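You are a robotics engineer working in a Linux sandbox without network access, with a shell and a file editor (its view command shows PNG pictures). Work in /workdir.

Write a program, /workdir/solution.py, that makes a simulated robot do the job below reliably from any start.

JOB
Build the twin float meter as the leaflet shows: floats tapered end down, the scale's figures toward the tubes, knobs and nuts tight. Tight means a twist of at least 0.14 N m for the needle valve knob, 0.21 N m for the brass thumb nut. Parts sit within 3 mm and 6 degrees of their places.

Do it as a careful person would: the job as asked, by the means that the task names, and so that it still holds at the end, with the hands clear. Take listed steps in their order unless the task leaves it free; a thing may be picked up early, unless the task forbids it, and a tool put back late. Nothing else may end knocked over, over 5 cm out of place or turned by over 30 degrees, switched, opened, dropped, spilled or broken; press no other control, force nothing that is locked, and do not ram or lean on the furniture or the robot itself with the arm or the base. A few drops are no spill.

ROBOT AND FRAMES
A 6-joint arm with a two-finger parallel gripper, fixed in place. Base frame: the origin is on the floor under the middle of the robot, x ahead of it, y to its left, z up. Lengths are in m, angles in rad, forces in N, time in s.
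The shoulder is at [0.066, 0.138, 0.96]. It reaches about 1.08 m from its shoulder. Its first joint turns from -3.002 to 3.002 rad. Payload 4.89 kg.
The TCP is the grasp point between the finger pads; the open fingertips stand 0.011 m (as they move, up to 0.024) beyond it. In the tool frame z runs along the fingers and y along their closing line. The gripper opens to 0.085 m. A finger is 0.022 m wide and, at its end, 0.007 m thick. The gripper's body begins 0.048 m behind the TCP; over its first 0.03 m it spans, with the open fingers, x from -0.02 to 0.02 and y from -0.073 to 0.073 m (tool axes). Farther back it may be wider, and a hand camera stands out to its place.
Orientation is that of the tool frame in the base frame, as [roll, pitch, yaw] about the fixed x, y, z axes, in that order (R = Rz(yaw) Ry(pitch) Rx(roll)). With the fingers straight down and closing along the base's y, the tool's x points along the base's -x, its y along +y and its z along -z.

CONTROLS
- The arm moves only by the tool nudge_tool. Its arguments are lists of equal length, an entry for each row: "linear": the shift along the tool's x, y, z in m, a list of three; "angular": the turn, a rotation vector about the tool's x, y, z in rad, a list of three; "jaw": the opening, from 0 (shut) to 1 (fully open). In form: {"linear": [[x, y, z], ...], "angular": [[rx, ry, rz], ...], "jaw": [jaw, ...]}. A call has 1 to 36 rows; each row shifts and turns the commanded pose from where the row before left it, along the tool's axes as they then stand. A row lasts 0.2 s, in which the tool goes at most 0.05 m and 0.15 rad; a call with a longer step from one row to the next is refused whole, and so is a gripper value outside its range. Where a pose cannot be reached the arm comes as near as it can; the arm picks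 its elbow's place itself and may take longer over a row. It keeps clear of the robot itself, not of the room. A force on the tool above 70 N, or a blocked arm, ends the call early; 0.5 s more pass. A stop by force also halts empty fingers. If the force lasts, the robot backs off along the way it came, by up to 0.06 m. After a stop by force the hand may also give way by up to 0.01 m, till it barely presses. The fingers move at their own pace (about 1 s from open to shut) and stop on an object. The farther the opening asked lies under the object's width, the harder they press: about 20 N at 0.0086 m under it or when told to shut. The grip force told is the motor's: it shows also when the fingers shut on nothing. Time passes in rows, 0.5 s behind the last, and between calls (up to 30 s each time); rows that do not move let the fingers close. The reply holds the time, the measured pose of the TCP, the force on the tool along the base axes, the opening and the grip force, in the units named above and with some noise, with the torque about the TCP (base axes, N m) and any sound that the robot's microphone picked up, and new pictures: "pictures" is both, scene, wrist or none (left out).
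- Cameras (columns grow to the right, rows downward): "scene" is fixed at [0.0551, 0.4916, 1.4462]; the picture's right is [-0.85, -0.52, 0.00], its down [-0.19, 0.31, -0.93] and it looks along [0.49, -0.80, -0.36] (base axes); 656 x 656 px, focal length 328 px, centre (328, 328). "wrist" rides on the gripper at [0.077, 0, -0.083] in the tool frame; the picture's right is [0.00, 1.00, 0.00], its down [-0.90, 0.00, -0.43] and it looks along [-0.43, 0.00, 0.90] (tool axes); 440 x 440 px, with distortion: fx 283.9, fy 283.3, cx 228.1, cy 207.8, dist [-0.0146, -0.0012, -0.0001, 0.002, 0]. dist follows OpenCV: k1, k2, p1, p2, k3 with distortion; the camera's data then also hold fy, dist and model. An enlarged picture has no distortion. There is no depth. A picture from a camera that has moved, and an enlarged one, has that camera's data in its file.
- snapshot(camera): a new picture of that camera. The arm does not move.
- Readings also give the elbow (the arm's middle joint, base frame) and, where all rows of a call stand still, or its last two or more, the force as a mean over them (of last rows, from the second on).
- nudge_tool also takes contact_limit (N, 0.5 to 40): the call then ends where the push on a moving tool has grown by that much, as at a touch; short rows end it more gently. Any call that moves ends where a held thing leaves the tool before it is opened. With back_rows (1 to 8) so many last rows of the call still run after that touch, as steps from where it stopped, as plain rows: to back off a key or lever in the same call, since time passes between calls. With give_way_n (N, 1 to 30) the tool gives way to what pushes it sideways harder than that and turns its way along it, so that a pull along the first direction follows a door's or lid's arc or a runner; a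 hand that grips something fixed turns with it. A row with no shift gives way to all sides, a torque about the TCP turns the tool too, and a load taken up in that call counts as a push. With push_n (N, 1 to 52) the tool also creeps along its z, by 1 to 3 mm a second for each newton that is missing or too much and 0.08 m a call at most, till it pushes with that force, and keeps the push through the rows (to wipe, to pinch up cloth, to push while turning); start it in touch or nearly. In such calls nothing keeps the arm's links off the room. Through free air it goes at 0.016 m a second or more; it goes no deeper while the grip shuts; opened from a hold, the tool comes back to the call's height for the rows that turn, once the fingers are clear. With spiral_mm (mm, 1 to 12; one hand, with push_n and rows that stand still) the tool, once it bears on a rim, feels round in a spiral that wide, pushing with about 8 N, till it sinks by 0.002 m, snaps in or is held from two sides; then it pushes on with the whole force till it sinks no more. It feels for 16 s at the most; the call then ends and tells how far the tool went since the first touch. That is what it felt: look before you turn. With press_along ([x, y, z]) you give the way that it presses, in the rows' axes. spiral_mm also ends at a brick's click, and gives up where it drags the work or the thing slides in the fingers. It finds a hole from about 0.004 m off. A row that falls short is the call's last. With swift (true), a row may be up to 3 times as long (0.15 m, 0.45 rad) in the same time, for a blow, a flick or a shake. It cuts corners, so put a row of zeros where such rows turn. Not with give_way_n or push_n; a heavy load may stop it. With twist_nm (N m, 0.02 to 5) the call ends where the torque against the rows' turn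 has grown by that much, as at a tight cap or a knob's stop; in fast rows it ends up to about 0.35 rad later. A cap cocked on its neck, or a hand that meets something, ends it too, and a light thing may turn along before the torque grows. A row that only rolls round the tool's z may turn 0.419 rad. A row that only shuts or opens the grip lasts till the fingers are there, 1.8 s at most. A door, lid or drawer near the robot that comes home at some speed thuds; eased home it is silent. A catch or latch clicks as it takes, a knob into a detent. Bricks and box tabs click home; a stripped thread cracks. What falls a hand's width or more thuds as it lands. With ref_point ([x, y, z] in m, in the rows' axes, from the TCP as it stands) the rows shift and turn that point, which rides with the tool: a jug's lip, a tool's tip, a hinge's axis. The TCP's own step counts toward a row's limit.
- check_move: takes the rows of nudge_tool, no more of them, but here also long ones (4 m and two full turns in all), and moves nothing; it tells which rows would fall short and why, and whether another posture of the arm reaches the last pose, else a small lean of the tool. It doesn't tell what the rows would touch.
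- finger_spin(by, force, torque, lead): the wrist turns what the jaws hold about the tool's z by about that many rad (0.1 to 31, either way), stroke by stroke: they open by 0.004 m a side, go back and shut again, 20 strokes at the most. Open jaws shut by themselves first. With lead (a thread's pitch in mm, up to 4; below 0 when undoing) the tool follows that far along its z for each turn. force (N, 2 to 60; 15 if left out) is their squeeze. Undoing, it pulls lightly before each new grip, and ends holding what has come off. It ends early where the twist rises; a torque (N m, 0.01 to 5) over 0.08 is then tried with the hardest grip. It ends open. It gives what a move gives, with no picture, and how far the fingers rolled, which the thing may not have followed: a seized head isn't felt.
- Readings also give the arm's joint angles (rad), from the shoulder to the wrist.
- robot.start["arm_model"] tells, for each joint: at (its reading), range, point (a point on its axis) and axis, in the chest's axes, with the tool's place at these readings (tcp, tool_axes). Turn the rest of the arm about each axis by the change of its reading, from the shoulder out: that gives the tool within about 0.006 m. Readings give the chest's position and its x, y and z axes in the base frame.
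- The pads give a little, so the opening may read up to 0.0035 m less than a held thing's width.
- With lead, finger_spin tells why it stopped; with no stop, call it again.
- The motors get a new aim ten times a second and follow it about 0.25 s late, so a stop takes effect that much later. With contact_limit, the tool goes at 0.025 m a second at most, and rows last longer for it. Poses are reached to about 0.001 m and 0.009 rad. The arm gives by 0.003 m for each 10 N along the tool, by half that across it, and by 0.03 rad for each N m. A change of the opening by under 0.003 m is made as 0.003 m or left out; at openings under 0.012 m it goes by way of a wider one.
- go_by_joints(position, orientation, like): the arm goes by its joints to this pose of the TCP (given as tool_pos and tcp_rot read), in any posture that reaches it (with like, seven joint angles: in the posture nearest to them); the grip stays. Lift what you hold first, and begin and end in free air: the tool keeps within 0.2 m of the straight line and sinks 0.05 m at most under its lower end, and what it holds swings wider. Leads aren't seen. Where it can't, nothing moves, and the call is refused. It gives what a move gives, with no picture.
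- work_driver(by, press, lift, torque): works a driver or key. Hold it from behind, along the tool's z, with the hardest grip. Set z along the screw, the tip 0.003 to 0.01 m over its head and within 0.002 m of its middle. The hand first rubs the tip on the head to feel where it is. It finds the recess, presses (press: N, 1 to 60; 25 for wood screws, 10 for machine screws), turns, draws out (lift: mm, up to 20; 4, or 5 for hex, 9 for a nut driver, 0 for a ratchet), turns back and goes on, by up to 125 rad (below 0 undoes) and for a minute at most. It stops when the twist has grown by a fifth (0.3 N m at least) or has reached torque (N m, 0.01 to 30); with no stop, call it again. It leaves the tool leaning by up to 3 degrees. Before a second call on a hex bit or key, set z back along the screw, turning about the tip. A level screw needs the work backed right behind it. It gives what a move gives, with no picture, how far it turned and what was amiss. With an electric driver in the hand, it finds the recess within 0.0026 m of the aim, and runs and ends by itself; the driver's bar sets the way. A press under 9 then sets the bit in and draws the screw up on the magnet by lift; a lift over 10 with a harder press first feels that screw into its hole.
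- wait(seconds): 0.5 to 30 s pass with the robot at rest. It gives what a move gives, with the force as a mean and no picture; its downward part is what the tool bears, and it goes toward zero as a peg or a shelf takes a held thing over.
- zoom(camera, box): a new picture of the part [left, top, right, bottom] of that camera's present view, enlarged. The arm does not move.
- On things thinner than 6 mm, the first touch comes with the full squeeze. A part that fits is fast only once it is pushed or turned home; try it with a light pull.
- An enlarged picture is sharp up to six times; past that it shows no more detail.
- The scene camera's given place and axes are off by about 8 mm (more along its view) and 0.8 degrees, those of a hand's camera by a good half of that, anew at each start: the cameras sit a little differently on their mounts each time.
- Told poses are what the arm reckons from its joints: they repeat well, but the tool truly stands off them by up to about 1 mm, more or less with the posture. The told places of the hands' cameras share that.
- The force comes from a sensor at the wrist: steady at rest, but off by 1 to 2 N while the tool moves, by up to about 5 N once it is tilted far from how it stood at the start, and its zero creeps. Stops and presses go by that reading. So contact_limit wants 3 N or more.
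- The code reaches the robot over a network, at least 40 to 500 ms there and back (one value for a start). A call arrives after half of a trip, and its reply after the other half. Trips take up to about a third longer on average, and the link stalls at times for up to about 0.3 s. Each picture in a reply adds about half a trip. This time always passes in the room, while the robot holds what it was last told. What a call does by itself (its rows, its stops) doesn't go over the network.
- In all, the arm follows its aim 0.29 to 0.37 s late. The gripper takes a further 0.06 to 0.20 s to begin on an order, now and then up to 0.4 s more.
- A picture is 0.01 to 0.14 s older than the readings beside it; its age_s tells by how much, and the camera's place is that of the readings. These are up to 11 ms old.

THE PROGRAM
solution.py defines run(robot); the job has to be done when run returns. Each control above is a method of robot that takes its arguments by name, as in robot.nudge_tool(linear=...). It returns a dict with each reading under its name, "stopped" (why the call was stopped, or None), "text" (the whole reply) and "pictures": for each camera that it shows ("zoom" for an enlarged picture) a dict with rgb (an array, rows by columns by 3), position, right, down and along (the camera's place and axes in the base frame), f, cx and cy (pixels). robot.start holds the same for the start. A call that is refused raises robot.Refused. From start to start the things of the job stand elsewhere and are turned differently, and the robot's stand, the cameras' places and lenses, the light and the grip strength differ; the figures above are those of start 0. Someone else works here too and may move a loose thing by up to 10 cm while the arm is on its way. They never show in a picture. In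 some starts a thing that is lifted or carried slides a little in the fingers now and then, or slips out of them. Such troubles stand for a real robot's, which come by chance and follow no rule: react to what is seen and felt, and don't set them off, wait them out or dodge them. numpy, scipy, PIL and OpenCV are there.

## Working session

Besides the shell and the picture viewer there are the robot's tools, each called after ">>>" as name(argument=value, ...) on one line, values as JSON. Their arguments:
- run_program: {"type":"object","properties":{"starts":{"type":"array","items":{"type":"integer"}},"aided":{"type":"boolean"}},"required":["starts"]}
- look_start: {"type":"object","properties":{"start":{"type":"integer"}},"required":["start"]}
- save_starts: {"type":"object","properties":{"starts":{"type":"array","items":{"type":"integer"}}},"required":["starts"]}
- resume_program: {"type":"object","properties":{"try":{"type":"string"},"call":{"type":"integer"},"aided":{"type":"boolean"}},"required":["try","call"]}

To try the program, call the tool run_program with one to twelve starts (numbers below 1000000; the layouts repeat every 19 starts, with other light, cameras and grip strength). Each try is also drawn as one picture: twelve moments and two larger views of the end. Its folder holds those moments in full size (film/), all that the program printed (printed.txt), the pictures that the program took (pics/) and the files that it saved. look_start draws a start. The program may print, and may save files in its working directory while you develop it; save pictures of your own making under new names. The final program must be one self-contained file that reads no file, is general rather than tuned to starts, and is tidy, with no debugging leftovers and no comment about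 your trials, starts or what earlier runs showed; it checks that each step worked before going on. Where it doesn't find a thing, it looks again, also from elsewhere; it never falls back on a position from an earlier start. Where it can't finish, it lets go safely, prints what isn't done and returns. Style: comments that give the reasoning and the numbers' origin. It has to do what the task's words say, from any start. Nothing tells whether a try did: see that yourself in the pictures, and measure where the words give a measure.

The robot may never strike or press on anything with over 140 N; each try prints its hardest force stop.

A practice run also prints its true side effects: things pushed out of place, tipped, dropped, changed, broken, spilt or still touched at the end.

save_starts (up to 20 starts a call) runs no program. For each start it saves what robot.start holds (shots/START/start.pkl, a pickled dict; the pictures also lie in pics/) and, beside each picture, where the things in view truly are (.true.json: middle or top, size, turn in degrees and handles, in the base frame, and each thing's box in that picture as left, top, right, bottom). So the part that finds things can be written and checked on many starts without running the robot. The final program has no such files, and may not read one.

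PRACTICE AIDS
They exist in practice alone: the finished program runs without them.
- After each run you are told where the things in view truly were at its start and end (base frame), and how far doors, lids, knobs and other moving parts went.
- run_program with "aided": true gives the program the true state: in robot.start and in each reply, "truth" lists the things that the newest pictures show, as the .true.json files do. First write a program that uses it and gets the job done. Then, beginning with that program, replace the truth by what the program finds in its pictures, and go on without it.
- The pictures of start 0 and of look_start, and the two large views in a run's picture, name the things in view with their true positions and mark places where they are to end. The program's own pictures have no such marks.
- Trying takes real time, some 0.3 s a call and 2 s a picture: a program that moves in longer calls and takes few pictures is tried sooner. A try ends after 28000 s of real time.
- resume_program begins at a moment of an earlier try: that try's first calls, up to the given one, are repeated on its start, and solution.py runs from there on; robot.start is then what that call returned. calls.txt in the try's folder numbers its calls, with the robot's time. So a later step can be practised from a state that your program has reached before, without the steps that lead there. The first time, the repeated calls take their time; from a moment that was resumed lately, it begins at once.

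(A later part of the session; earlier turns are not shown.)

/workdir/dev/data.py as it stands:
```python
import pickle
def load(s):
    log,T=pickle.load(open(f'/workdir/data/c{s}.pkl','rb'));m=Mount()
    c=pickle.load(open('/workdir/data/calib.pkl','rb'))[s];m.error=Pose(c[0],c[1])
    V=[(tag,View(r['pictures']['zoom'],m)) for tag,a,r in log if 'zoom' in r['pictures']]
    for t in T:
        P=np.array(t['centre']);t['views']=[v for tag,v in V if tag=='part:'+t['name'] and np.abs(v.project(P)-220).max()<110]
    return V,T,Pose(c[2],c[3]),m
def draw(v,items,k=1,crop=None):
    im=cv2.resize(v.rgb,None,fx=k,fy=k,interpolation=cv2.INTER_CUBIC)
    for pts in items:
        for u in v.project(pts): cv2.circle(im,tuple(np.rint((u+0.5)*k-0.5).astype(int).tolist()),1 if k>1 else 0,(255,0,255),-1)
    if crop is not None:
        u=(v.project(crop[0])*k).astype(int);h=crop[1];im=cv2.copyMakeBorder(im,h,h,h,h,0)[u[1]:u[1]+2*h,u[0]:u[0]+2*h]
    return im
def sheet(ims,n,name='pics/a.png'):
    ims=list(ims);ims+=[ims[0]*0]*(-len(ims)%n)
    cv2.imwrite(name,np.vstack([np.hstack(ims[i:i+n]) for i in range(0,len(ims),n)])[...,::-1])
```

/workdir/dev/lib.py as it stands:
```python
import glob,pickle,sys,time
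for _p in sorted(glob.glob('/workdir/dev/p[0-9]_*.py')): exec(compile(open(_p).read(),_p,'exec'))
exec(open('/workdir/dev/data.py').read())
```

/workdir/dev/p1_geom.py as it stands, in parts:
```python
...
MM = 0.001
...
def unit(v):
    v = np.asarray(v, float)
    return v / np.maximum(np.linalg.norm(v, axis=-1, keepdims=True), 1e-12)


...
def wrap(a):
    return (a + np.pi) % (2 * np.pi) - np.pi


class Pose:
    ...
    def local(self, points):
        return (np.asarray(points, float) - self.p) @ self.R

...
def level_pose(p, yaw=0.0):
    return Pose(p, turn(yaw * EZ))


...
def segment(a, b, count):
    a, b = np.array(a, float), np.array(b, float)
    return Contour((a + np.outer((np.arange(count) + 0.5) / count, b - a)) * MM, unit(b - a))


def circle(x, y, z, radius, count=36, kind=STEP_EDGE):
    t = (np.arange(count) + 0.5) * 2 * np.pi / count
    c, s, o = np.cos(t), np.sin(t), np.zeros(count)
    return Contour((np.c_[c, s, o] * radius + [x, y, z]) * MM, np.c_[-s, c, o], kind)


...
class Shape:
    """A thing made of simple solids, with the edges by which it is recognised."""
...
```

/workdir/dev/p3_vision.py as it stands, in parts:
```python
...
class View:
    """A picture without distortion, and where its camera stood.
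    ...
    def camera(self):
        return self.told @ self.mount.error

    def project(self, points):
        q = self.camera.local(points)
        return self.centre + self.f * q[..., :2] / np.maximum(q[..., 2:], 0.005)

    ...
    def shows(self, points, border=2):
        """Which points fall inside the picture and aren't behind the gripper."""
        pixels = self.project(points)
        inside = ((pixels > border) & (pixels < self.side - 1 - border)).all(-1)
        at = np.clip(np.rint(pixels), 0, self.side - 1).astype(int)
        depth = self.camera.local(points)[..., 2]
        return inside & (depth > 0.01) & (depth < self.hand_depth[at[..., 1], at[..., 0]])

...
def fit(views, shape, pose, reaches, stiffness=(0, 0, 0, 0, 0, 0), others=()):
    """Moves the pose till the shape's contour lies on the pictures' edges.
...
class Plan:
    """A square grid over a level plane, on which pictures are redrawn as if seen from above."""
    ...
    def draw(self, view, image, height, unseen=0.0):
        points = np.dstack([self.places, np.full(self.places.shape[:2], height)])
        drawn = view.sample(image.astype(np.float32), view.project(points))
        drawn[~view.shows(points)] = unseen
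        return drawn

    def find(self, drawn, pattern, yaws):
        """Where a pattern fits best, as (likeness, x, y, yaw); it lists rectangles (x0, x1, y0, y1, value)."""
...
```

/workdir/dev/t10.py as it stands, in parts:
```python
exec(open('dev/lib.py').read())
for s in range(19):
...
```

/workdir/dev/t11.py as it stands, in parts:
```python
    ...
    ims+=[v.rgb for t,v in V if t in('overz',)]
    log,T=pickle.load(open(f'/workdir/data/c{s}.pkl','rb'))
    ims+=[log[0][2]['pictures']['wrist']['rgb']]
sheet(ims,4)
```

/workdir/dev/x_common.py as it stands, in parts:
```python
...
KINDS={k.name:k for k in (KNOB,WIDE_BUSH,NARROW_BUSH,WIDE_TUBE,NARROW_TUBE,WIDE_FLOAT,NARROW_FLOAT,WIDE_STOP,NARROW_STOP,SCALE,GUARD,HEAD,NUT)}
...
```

View /workdir/pics/a.png

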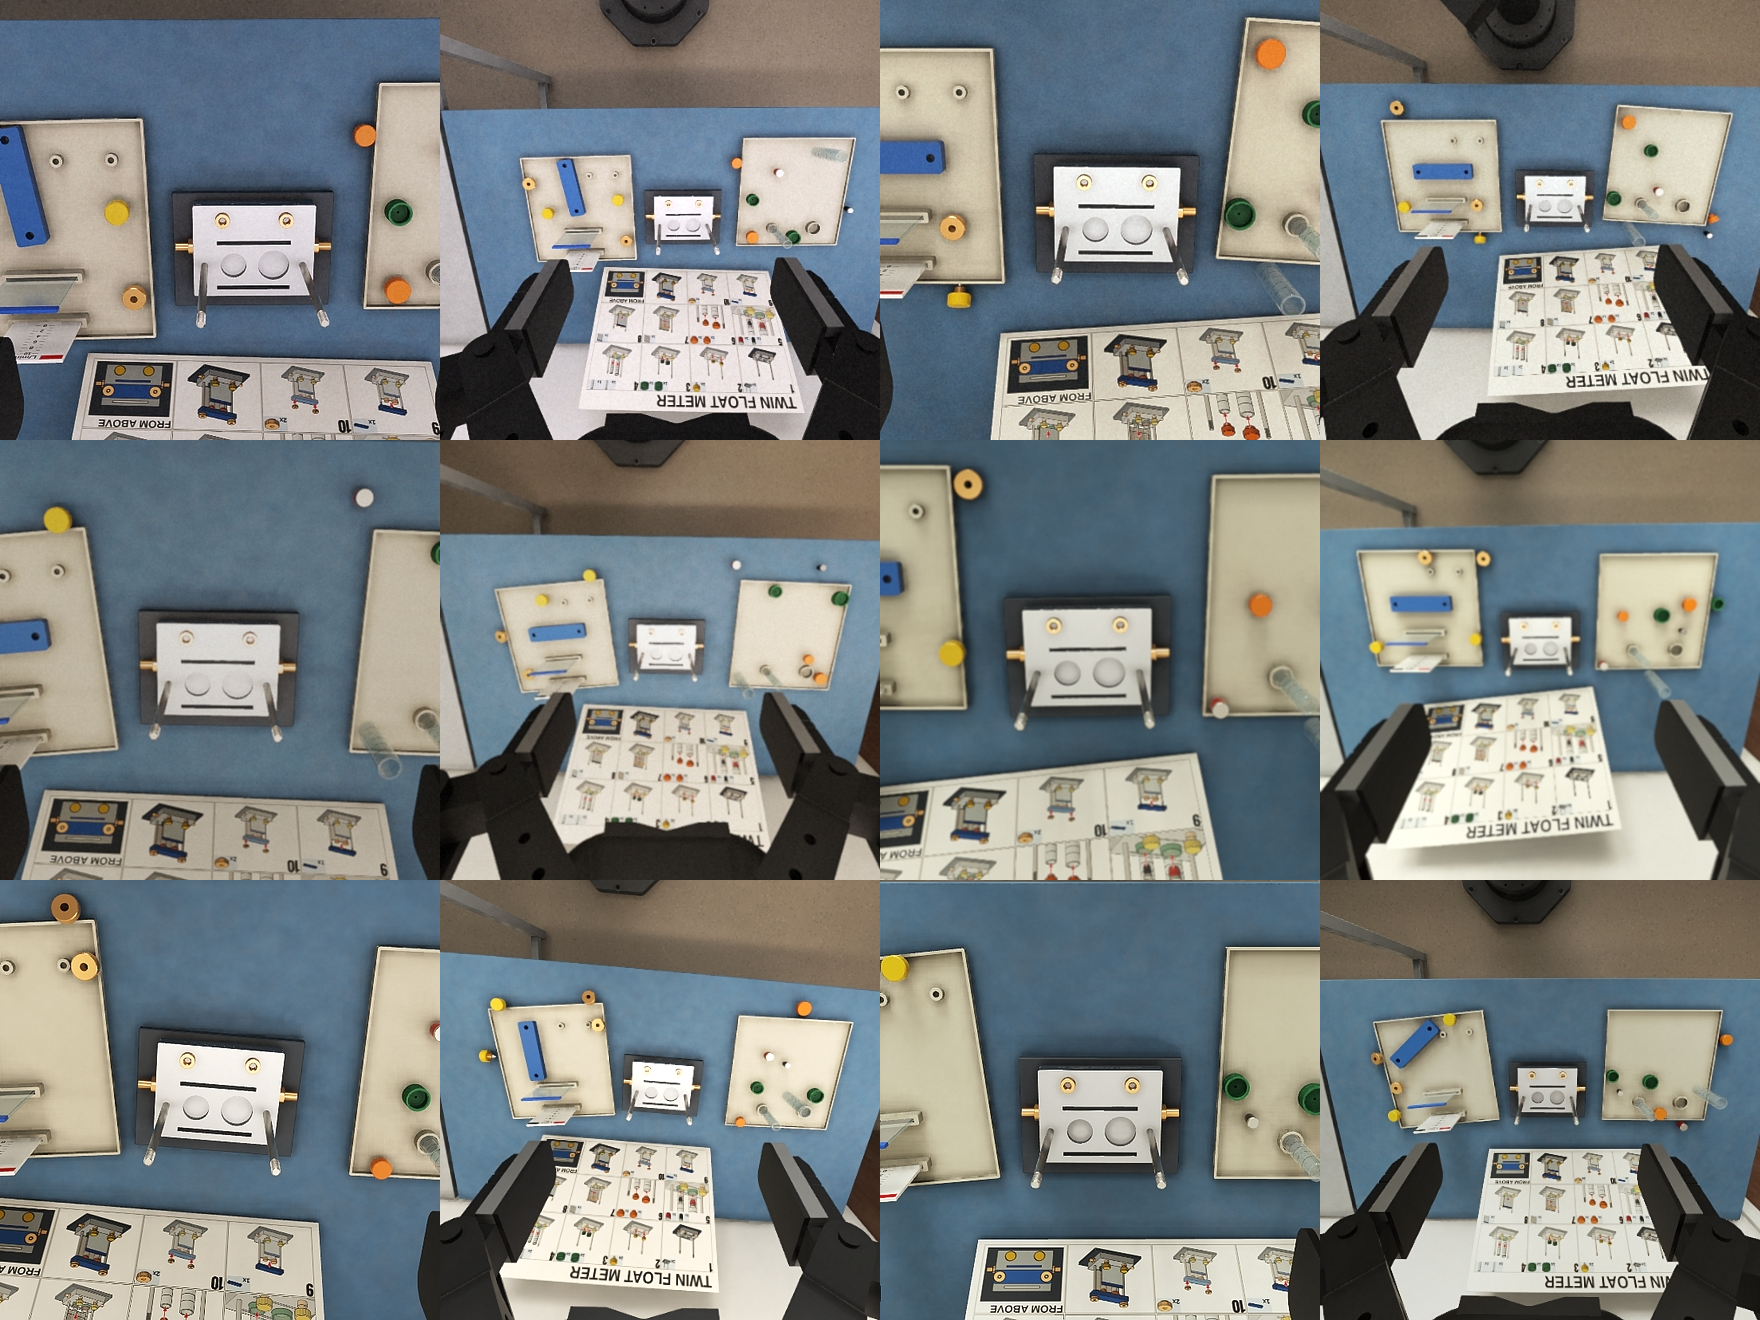

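```bash
cd /workdir; cat > dev/t12.py <<'E'
exec(open('dev/lib.py').read())
# leaflet geometry and bench extents
class Wedge:
    def __init__(s,half,front,back,high):
        s.low,s.high=np.array([[-half,0,0],[half,back,high]])*MM
        s.n=unit([[1,0,0],[-1,0,0],[0,-high,front],[0,high,back-front],[0,0,-1]]);s.d=(s.n*np.array([[half,0,0],[-half,0,0],[0,0,0],[0,back,0],[0,0,0]])).sum(1)*MM
    def distance(s,p): return (p@s.n.T-s.d).max(-1)
def leaf(half,front,high):
    return Shape([Wedge(half,front,200,high)],[segment((-half,0,0.5),(half,0,0.5),60)]+[segment((s*half,0,0.5),(s*half,front,high),40) for s in(-1,1)]+[segment((-half,front,high),(half,front,high),40)],clear=True)
for s in range(19):
    V,T,P,m=load(s)
    vs=[v for t,v in V if t in('overz','top')]
    plan=Plan(P.p,0.7,4*MM)
    D=[]
    for v in vs:
        f=v.rgb.astype(np.float32)+1
        blue=((f[...,2]>1.3*f[...,0])&(f[...,1]>1.15*f[...,0])&(f[...,2]>40)).astype(np.float32)
        D.append(plan.draw(v,blue,0.74,np.nan))
    B=np.nanmax(np.array(D+[D[0]*0]),0)
    pts=P.local(np.c_[plan.places[B>0.5],np.full((B>0.5).sum(),0.74)])
    log,_=pickle.load(open(f'/workdir/data/c{s}.pkl','rb'))
    pic=log[0][2]['pictures']['wrist'];v=View(pic,m);f=v.rgb.astype(np.float32)+1
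    blue=((f[...,2]>1.3*f[...,0])&(f[...,1]>1.15*f[...,0])&(f[...,2]>40)).astype(np.float32)
    B=cv2.morphologyEx(plan.draw(v,blue,0.74,0),cv2.MORPH_OPEN,np.ones((5,5)))
    pts=P.local(np.c_[plan.places[B>0.5],np.full((B>0.5).sum(),0.74)])
    pl=Plan(P([0,0.15,0]),0.4,4*MM)
    light=np.clip((f.min(2)/np.percentile(f.min(2),95)-0.5)*3,0,1)
    r=pl.find(pl.draw(v,light,0.74,0.3),[(-235,235,-20,25,-1),(-210,210,0,25,1)],P.yaw+np.arange(-.3,.31,.03))
    L=level_pose((r[1],r[2],0.74),r[3])
    views=[v]+[w for t,w in V if t in('overz','top','obl')]
    best=[]
    for front in (80,100,120,135,150):
        sh=leaf(210,front,np.sqrt(297**2-front**2))
        q,sup=fit(views,sh,L,(15,10,8,5,4,3,2,2),(0,0,1e4,1e7,1e7,0))
        best.append((round(sup,2),front,(P.local(q.p)*1000).round(),round(np.degrees(wrap(q.yaw-P.yaw)),1)))
    print(s,(pts.min(0)*1000).round()[:2],(pts.max(0)*1000).round()[:2],round(r[0],2),(P.local(L.p)*1000).round()[:2],max(best,key=lambda b:b[0]),[b[0] for b in best])
E
python3 dev/t12.py 2>&1 | grep -v Warn
```

```text
  B=np.nanmax(np.array(D+[D[0]*0]),0)
0 [-530. -248.] [530. 372.] 0.65 [-14. 142.] (0.42, 135, array([-12., 143.,  -0.]), np.float64(-2.2)) [0.33, 0.33, 0.36, 0.42, 0.39]
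1 [-530. -249.] [526. 373.] 0.65 [ -6. 139.] (0.43, 150, array([ -3., 140.,   0.]), np.float64(-3.6)) [0.26, 0.32, 0.39, 0.41, 0.43]
2 [-531. -247.] [525. 372.] 0.68 [-23. 144.] (0.37, 135, array([-17., 146.,  -0.]), np.float64(-6.1)) [0.25, 0.28, 0.33, 0.37, 0.28]
3 [-528. -249.] [532. 372.] 0.6 [-54. 136.] (0.34, 135, array([-56., 137.,   0.]), np.float64(4.4)) [0.31, 0.32, 0.32, 0.34, 0.31]
4 [-529. -247.] [526. 373.] 0.61 [ 79. 144.] (0.38, 80, array([ 81., 145.,   0.]), np.float64(5.5)) [0.38, 0.36, 0.36, 0.38, 0.36]
5 [-531. -250.] [527. 371.] 0.69 [-23. 156.] (0.35, 135, array([-18., 158.,   0.]), np.float64(2.4)) [0.24, 0.25, 0.33, 0.35, 0.28]
6 [-529. -246.] [526. 376.] 0.67 [ -0. 167.] (0.42, 135, array([  1., 169.,   0.]), np.float64(-1.6)) [0.34, 0.37, 0.41, 0.42, 0.37]
7 [-531. -249.] [527. 370.] 0.69 [-14. 147.] (0.34, 135, array([-16., 149.,   0.]), np.float64(0.4)) [0.22, 0.27, 0.25, 0.34, 0.3]
8 [-530. -248.] [526. 374.] 0.66 [ 40. 142.] (0.48, 135, array([ 44., 145.,  -0.]), np.float64(2.0)) [0.37, 0.41, 0.42, 0.48, 0.4]
9 [-529. -249.] [527. 368.] 0.67 [ 85. 139.] (0.4, 135, array([ 84., 140.,   0.]), np.float64(5.8)) [0.29, 0.3, 0.32, 0.4, 0.3]
10 [-529. -249.] [529. 371.] 0.63 [-113.  139.] (0.38, 135, array([-116.,  141.,    0.]), np.float64(-5.8)) [0.23, 0.27, 0.32, 0.38, 0.32]
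11 [-532. -246.] [529. 373.] 0.67 [-99. 136.] (0.41, 135, array([-98., 139.,   0.]), np.float64(-2.5)) [0.32, 0.32, 0.34, 0.41, 0.37]
12 [-531. -249.] [525. 375.] 0.65 [ 74. 155.] (0.36, 135, array([ 75., 157.,   0.]), np.float64(-0.4)) [0.29, 0.29, 0.29, 0.36, 0.36]
13 [-529. -254.] [529. 371.] 0.72 [-76. 130.] (0.33, 135, array([-77., 132.,   0.]), np.float64(-1.0)) [0.31, 0.3, 0.32, 0.33, 0.33]
14 [-530. -248.] [525. 372.] 0.68 [ 65. 164.] (0.35, 135, array([ 68., 167.,   0.]), np.float64(0.5)) [0.25, 0.27, 0.29, 0.35, 0.32]
15 [-531. -248.] [527. 375.] 0.68 [-31. 159.] (0.31, 80, array([-28., 160.,   0.]), np.float64(0.3)) [0.31, 0.3, 0.3, 0.3, 0.3]
16 [-529. -252.] [529. 370.] 0.73 [  6. 156.] (0.27, 135, array([  9., 158.,   0.]), np.float64(-1.2)) [0.2, 0.23, 0.25, 0.27, 0.24]
17 [-532. -251.] [531. 374.] 0.7 [-57. 144.] (0.34, 135, array([-59., 147.,   0.]), np.float64(3.2)) [0.29, 0.3, 0.33, 0.34, 0.31]
18 [-529. -249.] [529. 374.] 0.68 [-14. 147.] (0.36, 135, array([-14., 148.,   0.]), np.float64(1.7)) [0.21, 0.24, 0.29, 0.36, 0.27]
```

```bash
cd /workdir; cat > dev/t13.py <<'E'
exec(open('dev/lib.py').read())
exec(open('dev/x_common.py').read())
S={};tiles={}
def hull(v,pose,r,z0,z1):
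    pts=np.r_[circle(0,0,z0,r,16).points,circle(0,0,z1,r,16).points]
    m=np.zeros(v.rgb.shape[:2],np.uint8);cv2.fillConvexPoly(m,cv2.convexHull(np.rint(v.project(pose(pts))).astype(np.int32)),1);return m>0
for s in range(19):
    V,T,P,m=load(s)
    vs=[v for t,v in V if t in('obl','top')]
    f=np.concatenate([v.rgb[::4,::4].reshape(-1,3) for v in vs]).astype(float)+1
    b=(f[:,2]>1.3*f[:,0])&(f[:,1]>1.15*f[:,0])&(f[:,2]>40)
    gain=np.array([78,102,125])/np.median(f[b],0)/255
    for v in vs:
        hsv=cv2.cvtColor((cv2.GaussianBlur(v.rgb.astype(np.float32),(0,0),1)*gain).astype(np.float32),cv2.COLOR_RGB2HSV)
        used=np.zeros(v.rgb.shape[:2],bool)
        for t in T:
            if t['name'] not in KINDS: continue
            pose=level_pose([*t['centre'][:2],t['foot_top_z'][0]]);n=t['name']
            h=t['size'][2]*1000;r=t['size'][0]*500
            if v.camera.local(pose.p)[2]>0.05 and np.abs(v.project(pose.p)-220).max()<500: used|=hull(v,pose,r+10,-3,h+8)
            if not v.shows(np.array([t['centre']]),25).all(): continue
            if 'nut' in n:
                u=v.project(np.array(t['centre'])).astype(int);im=cv2.getRectSubPix(np.clip(v.rgb*gain*255,0,255).astype(np.uint8),(80,80),tuple(map(float,u)));tiles.setdefault('nut',[]).append(im)
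            if 'float'==n[-5:]:
                u=v.project(np.array(t['centre'])).astype(int);im=cv2.getRectSubPix(np.clip(v.rgb*gain*255,0,255).astype(np.uint8),(80,80),tuple(map(float,u)));tiles.setdefault('float',[]).append(im)
            if t['tilt']>8: continue
            if 'float'==n[-5:]:
                cap=hull(v,pose,r+1,18,24);S.setdefault('cap',[]).append(hsv[hull(v,pose,r-2,22.9,23)]);S.setdefault(n,[]).append(hsv[hull(v,pose,r-2,6,18)&~cap])
            elif 'bush' in n: S.setdefault('bush',[]).append(hsv[hull(v,pose,r-2,2,17)])
            elif 'stop' in n: S.setdefault('stop',[]).append(hsv[hull(v,pose,r-2,10,19)])
            elif 'knob' in n: S.setdefault('knob',[]).append(hsv[hull(v,pose,r-2,18,29)])
            elif 'nut' in n: S.setdefault('nut',[]).append(hsv[hull(v,pose,r-2,7,14)&~hull(v,pose,6,14.9,15)])
            elif 'head' in n: S.setdefault('head',[]).append(hsv[hull(v,pose,14,15,16)])
        for t in T:
            if 'tray' in t['name']:
                pose=level_pose([*t['centre'][:2],0.744],np.radians(t['yaw']));pts=pose(np.c_[np.random.uniform(-.124,.124,(1500,2)),np.zeros(1500)])
                pts=pts[v.shows(pts)];u=np.rint(v.project(pts)).astype(int);u=u[~used[u[:,1],u[:,0]]];S.setdefault('tray',[]).append(hsv[u[:,1],u[:,0]])
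        pts=P(np.c_[np.random.uniform(-.52,.52,3000),np.random.uniform(-.24,.1,3000),np.zeros(3000)])
        pts=pts[v.shows(pts)];u=np.rint(v.project(pts)).astype(int);u=u[~used[u[:,1],u[:,0]]];h=hsv[u[:,1],u[:,0]];S.setdefault('bench',[]).append(h[(h[:,0]>180)&(h[:,0]<260)&(h[:,1]>0.2)])
S={k:np.concatenate(v) for k,v in S.items()};pickle.dump(S,open('data/colours.pkl','wb'))
np.set_printoptions(linewidth=200,suppress=True)
for k,a in S.items():
    a[a[:,0]>300,0]-=360
    print(f'{k:14s}',len(a),*[np.percentile(a[:,i],(1,5,25,50,75,95,99)).round(2 if i else 0) for i in range(3)])
sheet(tiles['nut'][:130]+tiles['float'][:110],20)
E
python3 dev/t13.py 2>&1 | grep -v Warn
```

```text
bush           215596 [112. 124. 128. 130. 132. 136. 142.] [0.18 0.41 0.46 0.5  0.55 0.65 0.71] [0.07 0.1  0.17 0.23 0.29 0.42 0.47]
cap            35961 [  1.  20.  29.  33.  37.  65. 220.] [0.02 0.04 0.06 0.09 0.11 0.15 0.17] [0.57 0.65 0.77 0.84 0.91 1.01 1.04]
wide float     7470 [-9. -5.  4.  5.  6. 12. 22.] [0.15 0.51 0.73 0.79 0.82 0.88 0.9 ] [0.18 0.23 0.41 0.49 0.54 0.6  0.63]
stop           130641 [18. 21. 25. 27. 28. 30. 32.] [0.17 0.7  0.78 0.82 0.84 0.87 0.9 ] [0.2  0.5  0.75 0.83 0.88 0.94 0.96]
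narrow float   4777 [ 26.  30.  35.  37.  41. 215. 222.] [0.1  0.22 0.26 0.28 0.31 0.44 0.49] [0.04 0.06 0.11 0.13 0.15 0.25 0.36]
tray           123830 [29. 33. 36. 39. 41. 43. 46.] [0.07 0.1  0.15 0.18 0.2  0.23 0.28] [0.14 0.52 0.7  0.75 0.8  0.86 0.9 ]
bench          74697 [206. 207. 208. 209. 210. 211. 213.] [0.26 0.33 0.36 0.37 0.39 0.41 0.42] [0.14 0.32 0.44 0.49 0.52 0.56 0.6 ]
nut            73486 [ 20.  29.  32.  35.  37.  46. 105.] [0.03 0.09 0.35 0.54 0.6  0.66 0.7 ] [0.15 0.41 0.72 0.82 0.9  1.02 1.09]
head           73543 [215. 215. 216. 217. 217. 218. 219.] [0.49 0.56 0.59 0.65 0.67 0.7  0.71] [0.54 0.55 0.59 0.61 0.63 0.67 0.72]
knob           114386 [28. 41. 45. 47. 48. 51. 52.] [0.11 0.68 0.78 0.82 0.85 0.89 0.91] [0.14 0.45 0.74 0.81 0.86 0.92 0.99]
```

View /workdir/pics/a.png

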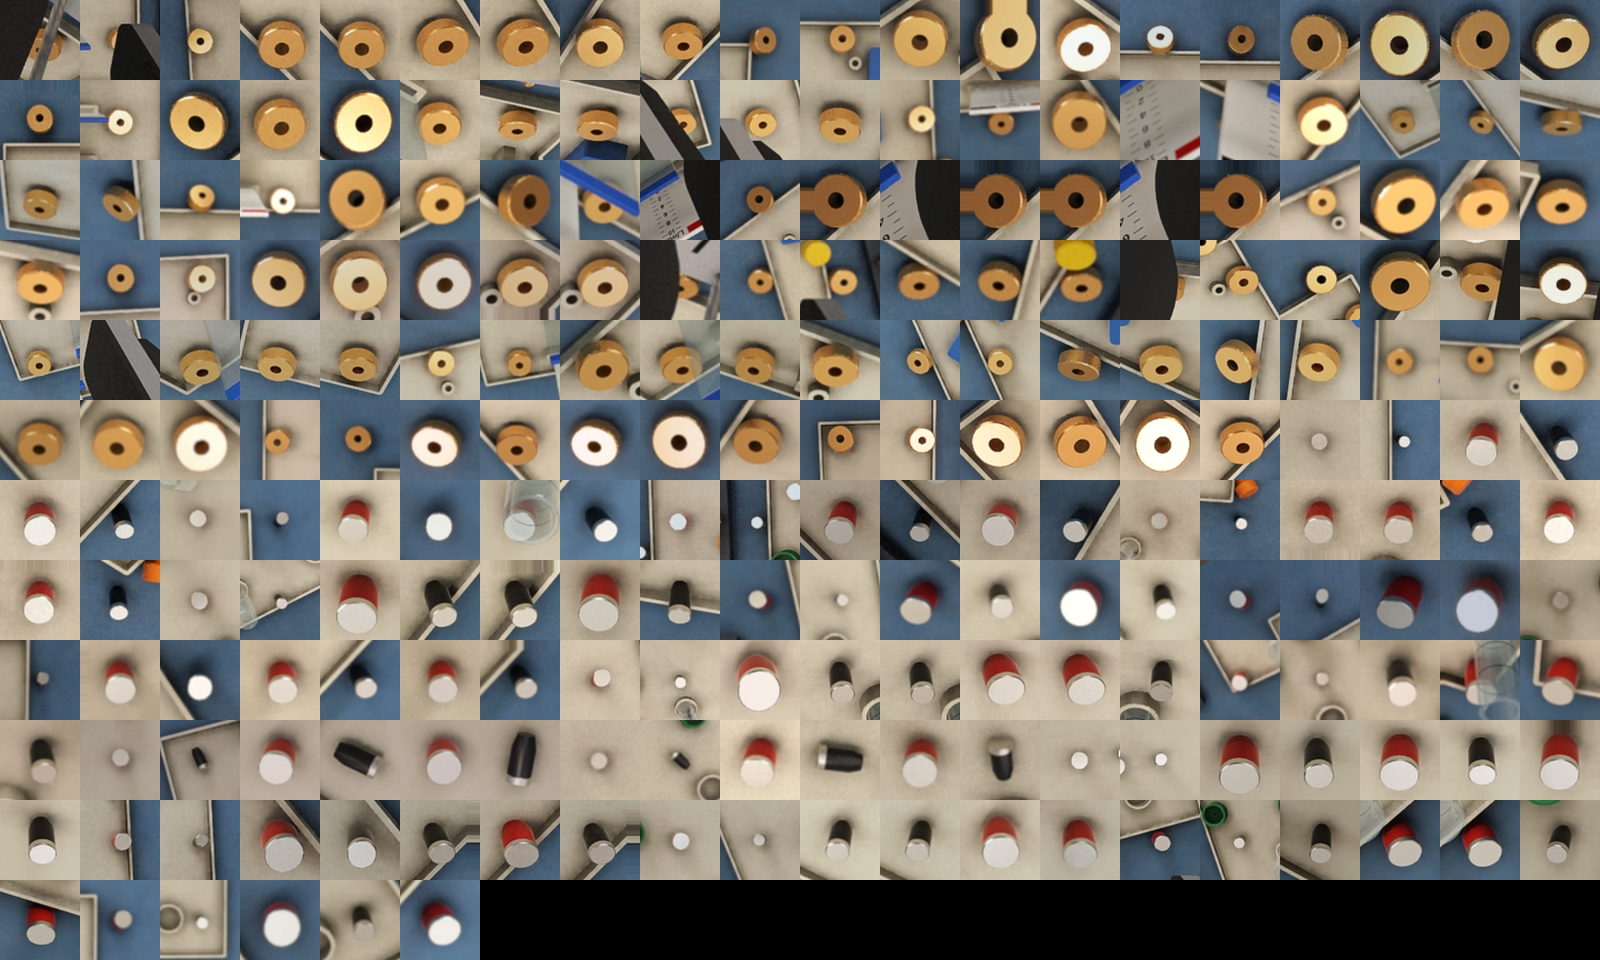

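```bash
cd /workdir; cat > dev/t14.py <<'E'
exec(open('dev/lib.py').read())
tiles=[]
for s in range(19):
    V,T,P,m=load(s)
    vs=[v for t,v in V if t in('obl','top')]
    f=np.concatenate([v.rgb[::4,::4].reshape(-1,3) for v in vs]).astype(float)+1
    b=(f[:,2]>1.3*f[:,0])&(f[:,1]>1.15*f[:,0])&(f[:,2]>40)
    gain=np.array([78,102,125])/np.median(f[b],0)/255
    t=[t for t in T if t['name']=='wide sight tube'][0];c=np.array(t['centre'])
    v=min([v for t_,v in V if t_=='obl'],key=lambda v:np.abs(v.project(c)-220).max())
    im=(cv2.GaussianBlur(v.rgb.astype(np.float32),(0,0),1.5)*gain).astype(np.float32)
    H,S,Vv=np.moveaxis(cv2.cvtColor(im,cv2.COLOR_RGB2HSV),-1,0)
    g=((H>55)&(H<205)&(S<0.33)&(Vv>0.3)).astype(np.uint8)*255
    u=tuple(map(float,v.project(c)))
    tiles+=[cv2.getRectSubPix(v.rgb,(200,200),u),cv2.getRectSubPix(np.dstack([g]*3),(200,200),u)]
sheet(tiles,8)
E
python3 dev/t14.py 2>&1 | grep -v Warn
```

```text
(no output)
```

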